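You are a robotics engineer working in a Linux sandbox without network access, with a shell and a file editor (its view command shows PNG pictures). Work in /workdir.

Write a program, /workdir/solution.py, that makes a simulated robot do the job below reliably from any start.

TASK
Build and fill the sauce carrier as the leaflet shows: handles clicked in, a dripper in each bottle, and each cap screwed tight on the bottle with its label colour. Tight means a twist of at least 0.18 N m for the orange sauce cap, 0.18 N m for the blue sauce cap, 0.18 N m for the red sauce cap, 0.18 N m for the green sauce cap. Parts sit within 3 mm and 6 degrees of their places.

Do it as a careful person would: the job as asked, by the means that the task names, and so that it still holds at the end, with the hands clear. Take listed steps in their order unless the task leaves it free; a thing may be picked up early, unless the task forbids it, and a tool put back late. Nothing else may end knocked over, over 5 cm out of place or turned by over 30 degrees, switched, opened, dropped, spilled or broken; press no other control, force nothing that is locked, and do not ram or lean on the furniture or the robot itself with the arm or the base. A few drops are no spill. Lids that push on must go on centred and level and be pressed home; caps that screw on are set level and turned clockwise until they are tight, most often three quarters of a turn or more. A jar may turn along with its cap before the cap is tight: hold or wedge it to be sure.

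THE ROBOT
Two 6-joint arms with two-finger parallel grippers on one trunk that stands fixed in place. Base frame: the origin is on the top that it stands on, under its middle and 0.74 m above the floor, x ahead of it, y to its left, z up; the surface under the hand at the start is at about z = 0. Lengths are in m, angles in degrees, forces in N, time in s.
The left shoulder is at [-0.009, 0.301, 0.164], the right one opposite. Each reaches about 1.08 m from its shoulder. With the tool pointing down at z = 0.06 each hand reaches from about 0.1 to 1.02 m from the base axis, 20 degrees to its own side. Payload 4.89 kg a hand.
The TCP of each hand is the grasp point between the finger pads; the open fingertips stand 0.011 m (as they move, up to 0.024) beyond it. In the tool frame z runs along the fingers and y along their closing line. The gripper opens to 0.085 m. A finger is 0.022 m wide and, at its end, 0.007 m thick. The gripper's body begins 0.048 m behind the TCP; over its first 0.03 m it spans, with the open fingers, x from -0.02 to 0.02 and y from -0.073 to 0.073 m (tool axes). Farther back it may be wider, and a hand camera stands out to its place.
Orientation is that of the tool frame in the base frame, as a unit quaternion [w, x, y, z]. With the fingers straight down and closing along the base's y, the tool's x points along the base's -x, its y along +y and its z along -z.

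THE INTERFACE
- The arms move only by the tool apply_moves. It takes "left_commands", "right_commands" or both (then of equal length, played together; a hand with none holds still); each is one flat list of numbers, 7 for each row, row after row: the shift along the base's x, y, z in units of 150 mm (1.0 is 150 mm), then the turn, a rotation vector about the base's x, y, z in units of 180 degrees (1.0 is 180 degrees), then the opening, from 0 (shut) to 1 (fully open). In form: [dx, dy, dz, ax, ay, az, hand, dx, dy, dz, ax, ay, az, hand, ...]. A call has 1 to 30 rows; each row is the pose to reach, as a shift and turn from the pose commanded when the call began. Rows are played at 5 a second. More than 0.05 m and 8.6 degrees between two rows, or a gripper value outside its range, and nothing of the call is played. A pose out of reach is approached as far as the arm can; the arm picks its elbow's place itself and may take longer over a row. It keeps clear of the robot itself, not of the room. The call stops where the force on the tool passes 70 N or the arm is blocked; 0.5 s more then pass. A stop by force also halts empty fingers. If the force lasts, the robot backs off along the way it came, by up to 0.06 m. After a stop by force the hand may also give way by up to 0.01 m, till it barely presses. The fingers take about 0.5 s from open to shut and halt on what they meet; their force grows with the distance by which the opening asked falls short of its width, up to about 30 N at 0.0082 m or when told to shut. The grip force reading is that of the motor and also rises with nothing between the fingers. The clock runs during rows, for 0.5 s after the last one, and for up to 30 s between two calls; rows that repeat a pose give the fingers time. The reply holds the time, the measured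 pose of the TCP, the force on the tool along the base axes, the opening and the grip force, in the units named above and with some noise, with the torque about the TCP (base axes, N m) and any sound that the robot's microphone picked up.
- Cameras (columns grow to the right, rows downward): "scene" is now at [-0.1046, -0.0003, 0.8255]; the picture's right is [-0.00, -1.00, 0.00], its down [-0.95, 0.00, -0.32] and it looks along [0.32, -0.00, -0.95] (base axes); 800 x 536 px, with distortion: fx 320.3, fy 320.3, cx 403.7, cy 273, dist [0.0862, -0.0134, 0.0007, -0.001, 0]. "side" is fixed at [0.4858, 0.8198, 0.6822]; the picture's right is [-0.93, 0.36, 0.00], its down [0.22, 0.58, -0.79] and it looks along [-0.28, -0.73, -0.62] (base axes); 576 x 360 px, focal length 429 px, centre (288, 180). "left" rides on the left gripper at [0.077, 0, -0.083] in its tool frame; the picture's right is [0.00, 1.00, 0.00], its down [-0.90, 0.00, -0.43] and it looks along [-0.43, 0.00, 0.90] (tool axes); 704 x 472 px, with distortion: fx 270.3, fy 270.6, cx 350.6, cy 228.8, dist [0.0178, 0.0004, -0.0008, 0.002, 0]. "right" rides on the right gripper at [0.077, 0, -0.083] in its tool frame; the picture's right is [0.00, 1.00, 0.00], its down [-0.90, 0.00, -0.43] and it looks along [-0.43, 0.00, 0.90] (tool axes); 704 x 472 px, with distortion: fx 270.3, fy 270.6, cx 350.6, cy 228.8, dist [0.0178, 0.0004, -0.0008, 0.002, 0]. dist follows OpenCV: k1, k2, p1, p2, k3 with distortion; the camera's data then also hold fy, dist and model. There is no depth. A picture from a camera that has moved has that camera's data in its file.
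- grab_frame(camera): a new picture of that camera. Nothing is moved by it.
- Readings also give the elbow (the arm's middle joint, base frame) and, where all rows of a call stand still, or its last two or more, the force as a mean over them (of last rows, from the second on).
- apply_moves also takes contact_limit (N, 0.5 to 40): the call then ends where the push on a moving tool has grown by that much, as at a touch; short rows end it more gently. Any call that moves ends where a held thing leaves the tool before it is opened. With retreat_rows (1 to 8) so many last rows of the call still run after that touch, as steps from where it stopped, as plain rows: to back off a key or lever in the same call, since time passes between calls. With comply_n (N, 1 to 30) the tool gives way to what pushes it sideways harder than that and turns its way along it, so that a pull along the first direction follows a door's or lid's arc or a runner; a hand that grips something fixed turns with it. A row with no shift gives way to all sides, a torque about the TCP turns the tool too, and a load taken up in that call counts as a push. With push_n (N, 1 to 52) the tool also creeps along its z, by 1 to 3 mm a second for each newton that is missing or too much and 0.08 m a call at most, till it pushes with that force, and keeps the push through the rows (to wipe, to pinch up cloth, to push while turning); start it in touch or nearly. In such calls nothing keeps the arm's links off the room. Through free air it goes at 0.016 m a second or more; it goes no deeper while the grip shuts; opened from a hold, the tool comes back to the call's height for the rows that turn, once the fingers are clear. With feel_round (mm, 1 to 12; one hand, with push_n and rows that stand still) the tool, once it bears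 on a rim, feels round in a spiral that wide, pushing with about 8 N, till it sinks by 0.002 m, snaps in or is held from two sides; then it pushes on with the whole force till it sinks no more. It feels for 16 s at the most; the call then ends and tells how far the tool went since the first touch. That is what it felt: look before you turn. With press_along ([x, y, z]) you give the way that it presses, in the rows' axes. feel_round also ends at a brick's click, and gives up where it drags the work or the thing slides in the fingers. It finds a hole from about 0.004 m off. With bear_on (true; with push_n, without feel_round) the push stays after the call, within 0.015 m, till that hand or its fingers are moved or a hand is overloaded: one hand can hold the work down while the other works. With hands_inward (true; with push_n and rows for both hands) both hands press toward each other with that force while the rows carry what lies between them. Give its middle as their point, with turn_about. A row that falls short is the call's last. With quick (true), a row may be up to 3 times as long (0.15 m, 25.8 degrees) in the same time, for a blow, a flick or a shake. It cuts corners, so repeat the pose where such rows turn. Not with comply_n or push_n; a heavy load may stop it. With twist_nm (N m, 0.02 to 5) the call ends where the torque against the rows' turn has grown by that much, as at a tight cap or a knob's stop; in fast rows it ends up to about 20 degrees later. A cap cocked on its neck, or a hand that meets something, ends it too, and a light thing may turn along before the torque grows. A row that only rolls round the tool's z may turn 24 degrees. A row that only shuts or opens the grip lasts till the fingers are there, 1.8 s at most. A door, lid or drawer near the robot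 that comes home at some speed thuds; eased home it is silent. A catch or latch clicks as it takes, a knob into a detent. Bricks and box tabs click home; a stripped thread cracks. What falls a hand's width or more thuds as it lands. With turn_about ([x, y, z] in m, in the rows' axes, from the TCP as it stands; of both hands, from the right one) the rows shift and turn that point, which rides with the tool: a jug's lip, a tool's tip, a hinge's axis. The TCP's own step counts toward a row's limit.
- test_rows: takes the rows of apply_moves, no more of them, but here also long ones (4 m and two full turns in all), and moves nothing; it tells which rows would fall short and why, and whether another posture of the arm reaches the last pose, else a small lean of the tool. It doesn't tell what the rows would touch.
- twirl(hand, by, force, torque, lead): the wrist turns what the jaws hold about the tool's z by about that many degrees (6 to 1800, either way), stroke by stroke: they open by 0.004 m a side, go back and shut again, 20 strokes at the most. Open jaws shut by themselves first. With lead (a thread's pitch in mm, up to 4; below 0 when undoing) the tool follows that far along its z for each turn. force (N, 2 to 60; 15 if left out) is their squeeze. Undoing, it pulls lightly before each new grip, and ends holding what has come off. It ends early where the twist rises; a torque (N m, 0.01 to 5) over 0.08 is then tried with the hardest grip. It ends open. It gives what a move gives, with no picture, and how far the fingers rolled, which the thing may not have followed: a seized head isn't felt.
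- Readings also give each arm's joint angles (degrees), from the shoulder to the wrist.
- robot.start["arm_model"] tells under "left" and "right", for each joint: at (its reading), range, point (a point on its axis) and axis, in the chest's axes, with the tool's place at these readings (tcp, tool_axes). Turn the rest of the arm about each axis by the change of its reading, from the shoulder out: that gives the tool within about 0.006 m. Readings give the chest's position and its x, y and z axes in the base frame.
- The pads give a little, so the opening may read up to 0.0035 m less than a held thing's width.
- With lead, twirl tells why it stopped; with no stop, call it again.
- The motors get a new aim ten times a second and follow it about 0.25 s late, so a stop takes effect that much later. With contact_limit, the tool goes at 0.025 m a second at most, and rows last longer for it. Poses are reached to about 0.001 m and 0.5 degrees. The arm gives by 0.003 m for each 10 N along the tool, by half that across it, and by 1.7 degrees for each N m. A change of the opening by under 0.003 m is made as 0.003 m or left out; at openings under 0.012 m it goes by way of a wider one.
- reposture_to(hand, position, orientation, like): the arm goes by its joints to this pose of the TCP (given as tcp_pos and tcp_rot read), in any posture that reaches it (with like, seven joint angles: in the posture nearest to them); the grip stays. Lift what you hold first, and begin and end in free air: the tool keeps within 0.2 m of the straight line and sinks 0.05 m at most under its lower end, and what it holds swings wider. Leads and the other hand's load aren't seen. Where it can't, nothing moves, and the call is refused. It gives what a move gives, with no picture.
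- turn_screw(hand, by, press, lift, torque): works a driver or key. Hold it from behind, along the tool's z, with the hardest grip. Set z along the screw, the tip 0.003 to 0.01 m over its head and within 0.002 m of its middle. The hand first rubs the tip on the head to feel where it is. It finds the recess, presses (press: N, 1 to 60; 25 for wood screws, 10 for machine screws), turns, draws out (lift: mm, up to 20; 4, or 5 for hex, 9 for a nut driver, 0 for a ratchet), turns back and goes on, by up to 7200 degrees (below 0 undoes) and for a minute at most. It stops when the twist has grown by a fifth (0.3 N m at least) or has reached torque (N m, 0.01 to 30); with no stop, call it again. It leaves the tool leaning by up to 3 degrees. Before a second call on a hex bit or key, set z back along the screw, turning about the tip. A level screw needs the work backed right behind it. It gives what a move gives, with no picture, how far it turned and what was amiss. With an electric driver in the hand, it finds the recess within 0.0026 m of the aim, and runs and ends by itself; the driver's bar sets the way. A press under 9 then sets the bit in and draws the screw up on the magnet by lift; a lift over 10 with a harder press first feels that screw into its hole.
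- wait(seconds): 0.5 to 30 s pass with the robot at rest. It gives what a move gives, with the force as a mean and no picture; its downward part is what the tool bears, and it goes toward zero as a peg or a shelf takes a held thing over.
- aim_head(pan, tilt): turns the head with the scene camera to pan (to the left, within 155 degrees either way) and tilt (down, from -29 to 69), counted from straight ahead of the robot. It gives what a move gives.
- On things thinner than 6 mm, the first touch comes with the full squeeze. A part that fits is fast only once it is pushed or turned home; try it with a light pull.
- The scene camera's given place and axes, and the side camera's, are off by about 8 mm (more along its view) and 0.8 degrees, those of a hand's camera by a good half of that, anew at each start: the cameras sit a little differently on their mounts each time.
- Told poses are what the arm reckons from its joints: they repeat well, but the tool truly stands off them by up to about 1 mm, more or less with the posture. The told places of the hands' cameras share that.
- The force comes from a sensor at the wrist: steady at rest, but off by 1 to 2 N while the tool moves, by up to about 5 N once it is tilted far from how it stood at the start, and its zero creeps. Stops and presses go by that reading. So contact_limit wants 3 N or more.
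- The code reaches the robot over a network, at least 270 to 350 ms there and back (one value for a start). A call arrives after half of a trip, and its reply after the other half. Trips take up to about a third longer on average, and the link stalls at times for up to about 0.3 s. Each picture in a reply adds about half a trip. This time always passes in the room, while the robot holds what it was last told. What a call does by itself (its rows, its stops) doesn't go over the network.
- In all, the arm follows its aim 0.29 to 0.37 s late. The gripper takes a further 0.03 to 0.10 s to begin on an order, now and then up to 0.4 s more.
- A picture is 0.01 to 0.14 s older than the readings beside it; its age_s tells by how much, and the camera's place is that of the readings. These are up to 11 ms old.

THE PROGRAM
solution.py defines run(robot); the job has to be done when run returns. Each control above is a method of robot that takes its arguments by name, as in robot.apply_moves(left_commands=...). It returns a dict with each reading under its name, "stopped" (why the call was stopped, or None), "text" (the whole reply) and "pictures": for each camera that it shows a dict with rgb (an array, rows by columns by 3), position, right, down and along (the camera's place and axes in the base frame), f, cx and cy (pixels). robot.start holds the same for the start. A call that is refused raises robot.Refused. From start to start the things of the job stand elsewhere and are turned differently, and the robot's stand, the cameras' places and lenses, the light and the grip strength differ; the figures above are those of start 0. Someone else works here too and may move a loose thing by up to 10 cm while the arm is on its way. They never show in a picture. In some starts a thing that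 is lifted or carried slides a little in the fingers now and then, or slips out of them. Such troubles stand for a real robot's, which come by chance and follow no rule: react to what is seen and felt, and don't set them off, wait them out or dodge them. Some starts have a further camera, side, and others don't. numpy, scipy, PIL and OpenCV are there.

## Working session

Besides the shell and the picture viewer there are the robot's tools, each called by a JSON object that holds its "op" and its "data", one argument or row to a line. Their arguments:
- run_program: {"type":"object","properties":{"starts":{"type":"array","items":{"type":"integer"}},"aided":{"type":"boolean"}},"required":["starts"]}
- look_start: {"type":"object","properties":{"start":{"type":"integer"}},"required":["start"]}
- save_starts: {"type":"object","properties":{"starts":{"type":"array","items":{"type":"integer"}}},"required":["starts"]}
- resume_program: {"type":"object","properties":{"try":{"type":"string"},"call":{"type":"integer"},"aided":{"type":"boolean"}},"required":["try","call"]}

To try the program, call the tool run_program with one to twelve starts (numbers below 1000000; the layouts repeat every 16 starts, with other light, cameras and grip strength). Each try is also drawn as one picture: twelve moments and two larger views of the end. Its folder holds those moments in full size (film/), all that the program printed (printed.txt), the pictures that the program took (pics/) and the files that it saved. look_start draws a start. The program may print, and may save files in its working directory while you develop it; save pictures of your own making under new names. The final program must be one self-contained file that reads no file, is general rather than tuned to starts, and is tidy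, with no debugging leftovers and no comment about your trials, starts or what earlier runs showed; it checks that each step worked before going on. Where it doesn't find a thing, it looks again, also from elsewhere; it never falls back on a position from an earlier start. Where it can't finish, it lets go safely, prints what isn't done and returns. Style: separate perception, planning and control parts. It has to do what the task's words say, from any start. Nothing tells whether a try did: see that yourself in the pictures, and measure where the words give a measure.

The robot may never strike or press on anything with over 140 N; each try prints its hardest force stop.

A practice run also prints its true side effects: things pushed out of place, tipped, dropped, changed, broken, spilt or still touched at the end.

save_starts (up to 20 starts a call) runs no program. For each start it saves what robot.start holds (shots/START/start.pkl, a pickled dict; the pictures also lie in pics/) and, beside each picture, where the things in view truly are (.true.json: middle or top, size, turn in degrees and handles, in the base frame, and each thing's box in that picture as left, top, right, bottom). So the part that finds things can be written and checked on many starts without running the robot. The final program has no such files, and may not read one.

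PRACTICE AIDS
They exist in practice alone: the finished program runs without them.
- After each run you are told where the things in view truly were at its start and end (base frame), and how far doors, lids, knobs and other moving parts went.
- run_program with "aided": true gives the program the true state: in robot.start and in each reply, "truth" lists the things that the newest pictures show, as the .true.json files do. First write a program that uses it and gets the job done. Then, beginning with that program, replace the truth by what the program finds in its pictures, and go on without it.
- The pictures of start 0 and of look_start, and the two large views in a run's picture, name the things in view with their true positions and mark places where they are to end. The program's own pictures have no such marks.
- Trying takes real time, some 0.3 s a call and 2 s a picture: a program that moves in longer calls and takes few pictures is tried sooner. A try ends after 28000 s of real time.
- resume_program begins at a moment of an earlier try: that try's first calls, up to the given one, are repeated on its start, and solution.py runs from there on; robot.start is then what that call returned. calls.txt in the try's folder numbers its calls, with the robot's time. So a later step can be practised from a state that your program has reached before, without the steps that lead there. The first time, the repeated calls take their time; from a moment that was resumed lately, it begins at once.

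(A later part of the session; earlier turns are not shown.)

```bash
cd /workdir && ls -la . src dev runs && wc -l src/*.py
```

```text
.:
total 76
drwxr-xr-x  8 agent agent  4096 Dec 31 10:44 .
drwxr-xr-x 22 root  root   4096 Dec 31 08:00 ..
drwxr-xr-x  2 agent agent  4096 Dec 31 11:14 dev
drwxr-xr-x  2 agent agent  4096 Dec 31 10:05 pics
drwxr-xr-x 27 agent agent  4096 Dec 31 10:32 runs
drwxr-xr-x 30 agent agent  4096 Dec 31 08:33 shots
-rw-r--r--  1 agent agent 14952 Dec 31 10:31 solution.py
drwxr-xr-x  2 agent agent  4096 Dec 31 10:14 src
drwxr-xr-x  3 agent agent  4096 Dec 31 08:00 start0
-rw-r--r--  1 agent agent 20255 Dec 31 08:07 truth16.txt

dev:
total 144
drwxr-xr-x 2 agent agent  4096 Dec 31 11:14 .
drwxr-xr-x 8 agent agent  4096 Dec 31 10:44 ..
-rwxr-xr-x 1 agent agent    57 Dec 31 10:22 build.sh
-rw-r--r-- 1 agent agent 38669 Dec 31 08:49 calib0.pkl
-rw-r--r-- 1 agent agent  1738 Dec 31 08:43 calib0.py
-rw-r--r-- 1 agent agent  2899 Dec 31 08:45 dims.py
-rw-r--r-- 1 agent agent  1999 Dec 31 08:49 dims2.py
-rw-r--r-- 1 agent agent  3912 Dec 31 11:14 dims3.py
-rw-r--r-- 1 agent agent  2741 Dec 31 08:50 handfit.py
-rw-r--r-- 1 agent agent 31138 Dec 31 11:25 lib.py
-rw-r--r-- 1 agent agent  2128 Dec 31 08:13 mini.py
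-rw-r--r-- 1 agent agent  3091 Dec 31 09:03 mini2.py
-rw-r--r-- 1 agent agent  3766 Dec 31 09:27 mini3.py
-rw-r--r-- 1 agent agent   770 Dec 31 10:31 mini4.py
-rw-r--r-- 1 agent agent   842 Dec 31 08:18 mont.py
-rw-r--r-- 1 agent agent  2125 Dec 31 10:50 mounts.pkl
-rw-r--r-- 1 agent agent  2470 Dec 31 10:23 probe.py
-rw-r--r-- 1 agent agent  1903 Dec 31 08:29 rect.py
-rw-r--r-- 1 agent agent   768 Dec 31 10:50 t_mount.py
-rw-r--r-- 1 agent agent  3634 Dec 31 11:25 util.py

runs:
total 108
drwxr-xr-x 27 agent agent 4096 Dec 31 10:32 .
drwxr-xr-x  8 agent agent 4096 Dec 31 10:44 ..
drwxr-xr-x  3 agent agent 4096 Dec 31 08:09 002_start4
drwxr-xr-x  4 agent agent 4096 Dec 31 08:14 003_start3
drwxr-xr-x  4 agent agent 4096 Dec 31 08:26 004_start3
drwxr-xr-x  4 agent agent 4096 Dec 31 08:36 006_start19
drwxr-xr-x  4 agent agent 4096 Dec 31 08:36 006_start3
drwxr-xr-x  4 agent agent 4096 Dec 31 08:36 006_start35
drwxr-xr-x  4 agent agent 4096 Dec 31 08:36 006_start51
drwxr-xr-x  4 agent agent 4096 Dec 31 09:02 007_start3
drwxr-xr-x  4 agent agent 4096 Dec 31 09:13 008_start3
drwxr-xr-x  4 agent agent 4096 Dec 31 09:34 009_start3
drwxr-xr-x  4 agent agent 4096 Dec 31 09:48 010_start3
drwxr-xr-x  4 agent agent 4096 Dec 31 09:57 011_start3
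drwxr-xr-x  4 agent agent 4096 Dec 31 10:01 012_start3
drwxr-xr-x  4 agent agent 4096 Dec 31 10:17 013_start19
drwxr-xr-x  4 agent agent 4096 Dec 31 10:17 013_start3
drwxr-xr-x  4 agent agent 4096 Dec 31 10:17 013_start35
drwxr-xr-x  4 agent agent 4096 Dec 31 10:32 014_start0
drwxr-xr-x  4 agent agent 4096 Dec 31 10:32 014_start14
drwxr-xr-x  4 agent agent 4096 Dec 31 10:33 014_start2
drwxr-xr-x  4 agent agent 4096 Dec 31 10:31 014_start20
drwxr-xr-x  4 agent agent 4096 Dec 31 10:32 014_start3
drwxr-xr-x  4 agent agent 4096 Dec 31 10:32 014_start4
drwxr-xr-x  4 agent agent 4096 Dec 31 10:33 014_start6
drwxr-xr-x  4 agent agent 4096 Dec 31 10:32 014_start8
drwxr-xr-x  4 agent agent 4096 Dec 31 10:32 014_start9

src:
total 52
drwxr-xr-x 2 agent agent  4096 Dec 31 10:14 .
drwxr-xr-x 8 agent agent  4096 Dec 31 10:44 ..
-rw-r--r-- 1 agent agent   574 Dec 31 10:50 a_head.py
-rw-r--r-- 1 agent agent  8694 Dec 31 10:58 b_geometry.py
-rw-r--r-- 1 agent agent  8565 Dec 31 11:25 c_kit.py
-rw-r--r-- 1 agent agent 10029 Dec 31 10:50 d_vision.py
-rw-r--r-- 1 agent agent  3276 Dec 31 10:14 f_arm.py
   20 src/a_head.py
  221 src/b_geometry.py
  205 src/c_kit.py
  196 src/d_vision.py
   62 src/f_arm.py
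  704 total
```

```bash
cd /workdir && cat src/a_head.py src/b_geometry.py src/c_kit.py
```

```text
"""Build and fill the sauce carrier with two arms.

The file has five parts: geometry, the kit's shapes, perception, planning and control.
Lengths are in metres and angles in radians unless a name says otherwise. A pose is a
4 x 4 matrix. Each part's own frame has its origin in the middle of its foot, z up.
"""
import itertools
from dataclasses import dataclass, field
from functools import cached_property, lru_cache

import cv2
import numpy as np
from scipy import ndimage
from scipy.spatial.transform import Rotation

MM = 0.001
DEG = np.pi / 180
X, Y, Z = np.eye(3)


# ======================================================================================
# Geometry
# ======================================================================================

def shift(vector):
    """A pose that only shifts. Like the next few functions, it also works on stacks."""
    pose = np.tile(np.eye(4), np.shape(vector)[:-1] + (1, 1))
    pose[..., :3, 3] = vector
    return pose


def turn(rotation_vector):
    pose = shift(np.zeros(np.shape(rotation_vector)))
    pose[..., :3, :3] = Rotation.from_rotvec(rotation_vector).as_matrix()
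    return pose


def standing(position, yaw=0.0):
    return shift(position) @ turn(np.multiply.outer(yaw, Z))


def inverse(pose):
    result = pose.copy()
    result[..., :3, :3] = np.swapaxes(pose[..., :3, :3], -1, -2)
    result[..., :3, 3:] = -result[..., :3, :3] @ pose[..., :3, 3:]
    return result


def apply(pose, points):
    """The points moved by one pose, or one copy of them for each pose of a stack."""
    origin = pose[:3, 3] if pose.ndim == 2 else pose[:, None, :3, 3]
    return np.asarray(points) @ np.swapaxes(pose[..., :3, :3], -1, -2) + origin


def grid(*axes):
    return np.stack(np.meshgrid(*axes, indexing="ij"), axis=-1).reshape(-1, len(axes))


def nudged(pose, step):
    """The pose shifted by step[:3] and turned about its origin by step[3:], in outer axes."""
    result = turn(step[3:]) @ pose
    result[:3, 3] = pose[:3, 3] + step[:3]
    return result


def difference(pose, other):
    """The step that nudges `other` into `pose`."""
    rotation = Rotation.from_matrix(pose[:3, :3] @ other[:3, :3].T)
    return np.r_[pose[:3, 3] - other[:3, 3], rotation.as_rotvec()]


def yaw_of(pose):
    return np.arctan2(pose[1, 0], pose[0, 0])


def wrapped(angle):
    return (angle + np.pi) % (2 * np.pi) - np.pi


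def length(vectors):
    return np.linalg.norm(vectors, axis=-1)


def unit(vectors):
    return vectors / np.maximum(length(vectors), 1e-12)[..., None]


def circle(count):
    angles = (np.arange(count) + 0.5) * 2 * np.pi / count
    return np.c_[np.cos(angles), np.sin(angles), np.zeros(count)]


class Solid:
    """A convex body with flat faces: all points p with normals @ p <= offsets."""

    def __init__(self, normals, offsets, corners, frame):
        self.back, self.corners = inverse(frame), apply(frame, corners)
        self.normals = normals @ frame[:3, :3].T
        self.offsets = offsets + self.normals @ frame[:3, 3]

    def distance(self, points):
        beyond = self.beyond(apply(self.back, points))
        return length(np.maximum(beyond, 0)) + np.minimum(beyond.max(axis=-1), 0)

    def hides(self, eye, points, margin):
        """Which points lie behind the body, grown by the margin, as seen from the eye."""
        start = self.normals @ eye - self.offsets - margin
        rate = (points - eye) @ self.normals.T
        rate[np.abs(rate) < 1e-12] = 1e-12
        crossing = -start / rate
        enter = np.where(rate < 0, crossing, 0).max(axis=-1)
        leave = np.where(rate > 0, crossing, 1).min(axis=-1)
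        return np.maximum(enter, 0) < np.minimum(leave, 1)


class Box(Solid):
    def __init__(self, spans, frame):
        self.low, self.high = np.sort(spans, axis=1).T
        super().__init__(np.r_[np.eye(3), -np.eye(3)], np.r_[self.high, -self.low], grid(*spans), frame)

    def beyond(self, local):
        return np.maximum(self.low - local, local - self.high)


class Cone(Solid):
    def __init__(self, z0, r0, z1, r1, frame, sides=24):
        self.heights, self.radii, self.frame = (z0, z1), (r0, r1), frame
        radial = circle(sides)
        normals = unit(radial * (z1 - z0) + Z * (r0 - r1))
        offsets = np.sum(normals * (radial * r0 * np.cos(np.pi / sides) + Z * z0), axis=1)
        super().__init__(np.r_[normals, [Z, -Z]], np.r_[offsets, z1, -z0],
                         np.r_[radial * r0 + Z * z0, radial * r1 + Z * z1], frame)

    def beyond(self, local):
        height = local[..., 2]
        return np.stack([length(local[..., :2]) - np.interp(height, self.heights, self.radii),
                         np.maximum(self.heights[0] - height, height - self.heights[1])], axis=-1)

    def silhouettes(self, eye):
        (z0, z1), (r0, r1), local = self.heights, self.radii, apply(self.back, eye)
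        cosine = (r0 + (r1 - r0) * (local[2] - z0) / (z1 - z0)) / max(length(local[:2]), MM)
        for sign in (1, -1) if abs(cosine) < 1 else ():
            angle = np.arctan2(local[1], local[0]) + sign * np.arccos(cosine)
            radial = np.array([np.cos(angle), np.sin(angle), 0])
            yield apply(self.frame, [radial * r0 + Z * z0, radial * r1 + Z * z1])


class Shape:
    """A rigid thing as convex solids, with the edges that it shows in a picture.

    The building methods take millimetres and return the shape, so that they chain.
    """

    def __init__(self, spacing_mm=2.0):
        self.spacing = spacing_mm * MM
        self.solids, self.cones = [], []
        self.points, self.tangents = np.zeros((0, 3)), np.zeros((0, 3))

    def _add_edge(self, points, tangents):
        self.points = np.r_[self.points, points]
        self.tangents = np.r_[self.tangents, np.broadcast_to(tangents, points.shape)]

    def _along(self, start, end):
        count = max(1, int(round(length(end - start) / self.spacing)))
        return start + np.outer((np.arange(count) + 0.5) / count, end - start)

    def boxes(self, spans_mm, frame=np.eye(4), creases=True):
        """Adds boxes that are joined into one body, and the creases of that body."""
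        boxes = [Box(np.array(spans) * MM, frame) for spans in spans_mm]
        self.solids += boxes
        for box in boxes if creases else ():
            for start, end in itertools.combinations(box.corners, 2):
                across = np.eye(3)[start == end]
                if len(across) != 2:
                    continue
                points = self._along(start, end)
                filled = sum(self.distance(points + 0.1 * MM * (signs @ across)) < 0
                             for signs in np.array([[1, 1], [1, -1], [-1, 1], [-1, -1]]))
                self._add_edge(points[filled % 2 == 1], unit(end - start))
        return self

    def lathe(self, profile_mm, frame=np.eye(4)):
        """Adds a turned body, given as (height, radius) pairs along the frame's z."""
        profile = np.array(profile_mm) * MM
        for (z0, r0), (z1, r1) in zip(profile, profile[1:]):
            if z1 > z0:
                self.cones.append(Cone(z0, r0, z1, r1, frame))
                self.solids.append(self.cones[-1])
        return self

    def rings(self, rings_mm, frame=np.eye(4)):
        """Adds round edges, given as (height, radius) pairs along the frame's z."""
        for height, radius in np.array(rings_mm) * MM:
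            radial = circle(max(16, int(2 * np.pi * radius / self.spacing)))
            self._add_edge(apply(frame, radial * radius + Z * height),
                           np.cross(Z, radial) @ frame[:3, :3].T)
        return self

    def lines(self, vertices_mm):
        """Adds a chain of straight edges."""
        vertices = np.array(vertices_mm) * MM
        for start, end in zip(vertices, vertices[1:]):
            self._add_edge(self._along(start, end), unit(end - start))
        return self

    @cached_property
    def corners(self):
        return np.vstack([solid.corners for solid in self.solids])

    @cached_property
    def bounds(self):
        return Box(np.c_[self.corners.min(axis=0), self.corners.max(axis=0)], np.eye(4))

    @cached_property
    def middle(self):
        return (self.bounds.low + self.bounds.high) / 2

    def distance(self, points):
        return np.min([solid.distance(points) for solid in self.solids], axis=0)

    def hides(self, eye, points, margin):
        if not self.solids:
            return np.zeros(len(points), bool)
        hidden = self.bounds.hides(eye, points, margin)
        if hidden.any():
            hidden[hidden] = np.any([solid.hides(eye, points[hidden], margin)
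                                     for solid in self.solids], axis=0)
        return hidden

    def outline(self, eye):
        """Points and tangents of the edges and silhouettes in sight of the eye."""
        points, tangents = [self.points], [self.tangents]
        for cone in self.cones:
            for start, end in cone.silhouettes(eye):
                points.append(self._along(start, end))
                tangents.append(np.tile(unit(end - start), (len(points[-1]), 1)))
        points, tangents = np.vstack(points), np.vstack(tangents)
        seen = ~self.hides(eye, points, -0.1 * MM)
        return points[seen], tangents[seen]




# ======================================================================================
# The kit and the hand
# ======================================================================================

def mirrored(spans_list, axis):
    """The boxes and their mirror images along one axis."""
    flipped = [[(-high, -low) if index == axis else (low, high)
                for index, (low, high) in enumerate(spans)] for spans in spans_list]
    return list(spans_list) + flipped


def base_shape():
    end = [[(119.3, 137.3), (-45, 45), (12, 72)], [(112.1, 119.3), (-26.9, 26.9), (12, 72)]]
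    end += mirrored([[(112.1, 119.3), (34.4, 45), (12, 72)]], 1)
    shape = Shape(2.5).boxes([[(-137.3, 137.3), (-48, 48), (0, 12)]] + mirrored(end, 0))
    for hole in grid((-128.4, 128.4), (-28.1, 28.1), [0]):
        shape.rings([(72, 3.5)], shift(hole * MM))
    return shape


def slat_shape():
    teeth = mirrored([[(3.6, 53.4), (-3, 3), (0, 55)], [(60.6, 118), (-3, 3), (0, 55)]], 0)
    return Shape(2.5).boxes([[(-118, 118), (-3, 3), (0, 30)]] + teeth)


def divider_shape():
    hooks = mirrored([[(34.3, 40), (-2.5, 2.5), (20, 30)]], 0)
    return Shape().boxes([[(-40, 40), (-2.5, 2.5), (30, 56)],
                          [(-26.5, 26.5), (-2.5, 2.5), (0, 30)]] + hooks)


def handle_shape():
    grip, across = [(-15.8, 7.4), (15.8, 7.4)], shift(66.5 * MM * Z) @ turn(X * 90 * DEG)
    shape = Shape().lathe(grip, across).rings(grip, across)
    wire = np.array([(0, 28.1, 0), (0, 28.1, 55), (0, 26.6, 60.8), (0, 22.4, 65), (0, 16, 66.5)])
    for half in wire, wire * [1, -1, 1]:
        for start, step in zip(half, np.diff(half, axis=0)):
            frame = shift(start * MM) @ turn(-X * np.arctan2(step[1], step[2]))
            shape.lathe([(0, 2.9), (length(step), 2.9)], frame)
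    return shape


def bottle_shape():
    profile = [(0, 22.6), (18, 22.6), (42, 21.6), (58, 23.2), (82, 23.2), (100, 17.8),
               (120, 10), (130, 10), (130, 10.9), (142, 10.9)]
    return Shape().lathe(profile).rings([(0, 22.6), (82, 23.2), (142, 10.9), (142, 7.4)])


def dripper_shape():
    profile = [(0, 6.75), (9.3, 6.75), (9.3, 10.1), (12, 10.1), (12, 6.15), (22, 6.15)]
    return Shape(1).lathe(profile).rings([(0, 6.75), (12, 10.1), (22, 6.15), (22, 1.7)])


def cap_shape():
    profile = [(0, 14.65), (30, 14.65)]
    return Shape(1.5).lathe(profile).rings(profile)


def tray_shape(half_x, half_y, racks=()):
    shape = Shape(5).boxes(racks)
    floor = [[(-half_x, half_x), (-half_y, half_y), (0, 4)]]
    rims = mirrored([[(half_x - 7, half_x), (-half_y, half_y), (4, 12)]], 0)
    rims += mirrored([[(-half_x, half_x), (half_y - 7, half_y), (4, 12)]], 1)
    for x, y in (half_x, half_y), (-half_x, -half_y):
        shape.lines([(x, -0.88 * y, 12), (x, 0.88 * y, 12)])
        shape.lines([(-0.9 * x, y, 12), (0.9 * x, y, 12)])
    return shape.boxes(floor + rims, creases=False)


def leaflet_shape():
    """The leaning sheet, with its origin in the middle of its lower edge."""
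    shape = Shape(6).lines([(150, -214, 260), (0, -214, 0), (0, 214, 0), (150, 214, 260)])
    return shape.boxes([[(0, 10), (-214, 214), (0, 305)]], turn(Y * 30 * DEG), creases=False)


@dataclass(frozen=True)
class Pinch:
    """A place on a part where the fingers can hold it, in millimetres and degrees."""
    point: tuple
    closing: tuple
    width: float
    bite: float
    pitches: tuple
    offsets: tuple = (0,)
    cost: float = 0.0


@dataclass(eq=False)
class Kind:
    """What things of one sort have in common.

    `skin` lists points of the surface (mm) that show one of the `colours`. `rests` are the
    turns (degrees) from upright in which it can lie, and `spins` the turns about its own z
    that change nothing.
    """
    name: str
    count: int
    shape: Shape
    colours: tuple
    skin: np.ndarray
    rests: tuple = ((0, 0, 0),)
    spins: tuple = (0, 180)
    pinches: tuple = ()

    @property
    def is_round(self):
        return len(self.spins) > 2

    @cached_property
    def resting_poses(self):
        """One pose for each way of lying, on a floor at z = 0 with the middle over the origin."""
        turns = turn(np.array(self.rests) * DEG) @ shift(-self.shape.middle)
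        return shift(-apply(turns, self.shape.corners).min(axis=1) * Z) @ turns


def band(radius, *heights):
    return np.vstack([circle(12) * radius + Z * height for height in heights])


ANY_SPIN = tuple(range(0, 360, 15))
SAUCES = ("orange", "blue", "red", "green")
RACKS = [[(50, 131.5), (-126, 126), (4, 18.5)], [(-12, 12), (-120, 120), (4, 18)],
         [(-95, -64.5), (-110, 110), (4, 22)]]
TRAY_FLOOR = 4 * MM

LEAFLET = Kind("leaflet", 1, leaflet_shape(), ("white",),
               apply(turn(Y * 30 * DEG), grid([0], np.linspace(-205, 205, 7), (5, 90, 180))),
               spins=(0,))
BLUE_TRAY = Kind("blue tray", 1, tray_shape(147.5, 133, RACKS), ("slate",),
                 grid((-130, -115, -45, -30, 30), np.linspace(-110, 110, 6), [4]), spins=(0,))
WHITE_TRAY = Kind("white tray", 1, tray_shape(149, 120.5), ("white",),
                  grid(np.linspace(-130, 130, 6), np.linspace(-105, 105, 5), [4]))
BASE = Kind("base", 1, base_shape(), ("walnut",),
            np.r_[grid((-90, -30, 30, 90), (-25, 25), [12]), grid((-128, 128), (-40, 0, 40), [72])],
            pinches=(Pinch((124.7, 0, 60), (1, 0, 0), 25.2, 16, (0, 20, -20)),))
SLAT = Kind("slat", 2, slat_shape(), ("wood",),
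            grid((-105, -80, -30, 30, 80, 105), (-3, 3), (35, 45, 55)),
            rests=((0, 0, 0), (90, 0, 0)),
            pinches=(Pinch((0, 0, 43), (0, 1, 0), 6, 16, (0, 15, -15, 30, -30)),))
DIVIDER = Kind("divider", 3, divider_shape(), ("wood",), grid((-30, 0, 30), (-2.5, 2.5), (36, 46, 56)),
               rests=((0, 0, 0), (90, 0, 0)),
               pinches=(Pinch((0, 0, 46), (0, 1, 0), 5, 10, (0, 15, -15, 30, -30)),))
HANDLE = Kind("handle", 2, handle_shape(), ("red",),
              apply(turn(X * 90 * DEG), band(7.4, -11, 0, 11)) + 66.5 * Z,
              rests=((0, 0, 0), (0, 86, 0)),
              pinches=(Pinch((0, 0, 53), (0, 1, 0), 62, 8, (0, 15, -15, 30, -30, 45, -45)),))
BOTTLE = Kind("bottle", 4, bottle_shape(), ("orange", "white", "red", "green"),
              np.r_[band(22.6, 12, 40), band(19.8, 94), band(15.6, 106)],
              rests=((0, 0, 0), (0, 90, 0)), spins=ANY_SPIN,
              pinches=(Pinch((0, 0, 135), (0, 1, 0), 22.4, 13, (0, 15, -15, 30, -30)),))
DRIPPER = Kind("dripper", 4, dripper_shape(), ("white",), np.r_[band(8.2, 12), band(6.2, 18, 22)],
               rests=((0, 0, 0), (0, 108, 0), (0, 70, 0)), spins=ANY_SPIN,
               pinches=(Pinch((0, 0, 18), (0, 1, 0), 12.5, 5, (0,)),))
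CAP = Kind("cap", 4, cap_shape(), SAUCES, np.r_[band(14.7, 8, 22), band(9, 30)],
           rests=((0, 0, 0), (0, 90, 0)), spins=ANY_SPIN,
           pinches=(Pinch((0, 0, 20), (0, 1, 0), 29.7, 10, (0,)),))
KINDS = (LEAFLET, BLUE_TRAY, WHITE_TRAY, BASE, BOTTLE, CAP, HANDLE, SLAT, DIVIDER, DRIPPER)


@dataclass(eq=False)
class Thing:
    kind: Kind
    pose: np.ndarray
    colour: str = ""

    @property
    def middle(self):
        return apply(self.pose, self.kind.shape.middle)


def fingertip(width):
    """How far the fingertips stand beyond the TCP at this opening."""
    return -0.0328 + np.sqrt(0.0572 ** 2 - (width / 2 - 0.0057) ** 2)


def hand_shape(width):
    """The fingers, their links and the palm in the tool frame."""
    gap, tip = width / 2 / MM, fingertip(width) / MM
    finger = [[(-11, 11), (gap, gap + 7), (tip - 37.5, tip)],
              [(-7.5, 7.5), (gap + 7, gap + 13), (tip - 37.5, tip - 6)],
              [(-14, 14), (gap, gap + 32), (tip - 55, tip - 37.5)],
              [(-19, 19), (gap * 0.6, 72), (-90, tip - 55)]]
    return Shape(50).boxes(mirrored(finger, 1) + [[(-20, 20), (-45, 45), (-90, -46)]])




def open_fingers():
    """The edges of the fully open fingers that a hand's camera sees."""
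    shape = Shape(1.5)
    for chain in ([(10.54, 49.82, -25), (10.62, 49.75, -10)],
                  [(10.81, 49.48, -1), (10.74, 49.45, 6)],
                  [(10.05, 48.91, 8.63), (10.05, 42.74, 8.57)],
                  [(6, 42.85, 10.9), (-6, 42.85, 10.9)],
                  [(-11.28, 42.98, 5), (-11.48, 43.07, -25)],
                  [(9.17, 28.03, -50.98), (8.88, 19.59, -60.48)],
                  [(11.22, 74.8, -46.08), (11.88, 74.36, -38.16)],
                  [(8.18, 65.77, -34.24), (8.33, 60.65, -32.52)]):
        shape.lines(chain).lines(np.array(chain) * [1, -1, 1])
    return shape


OPEN_FINGERS = open_fingers()
```

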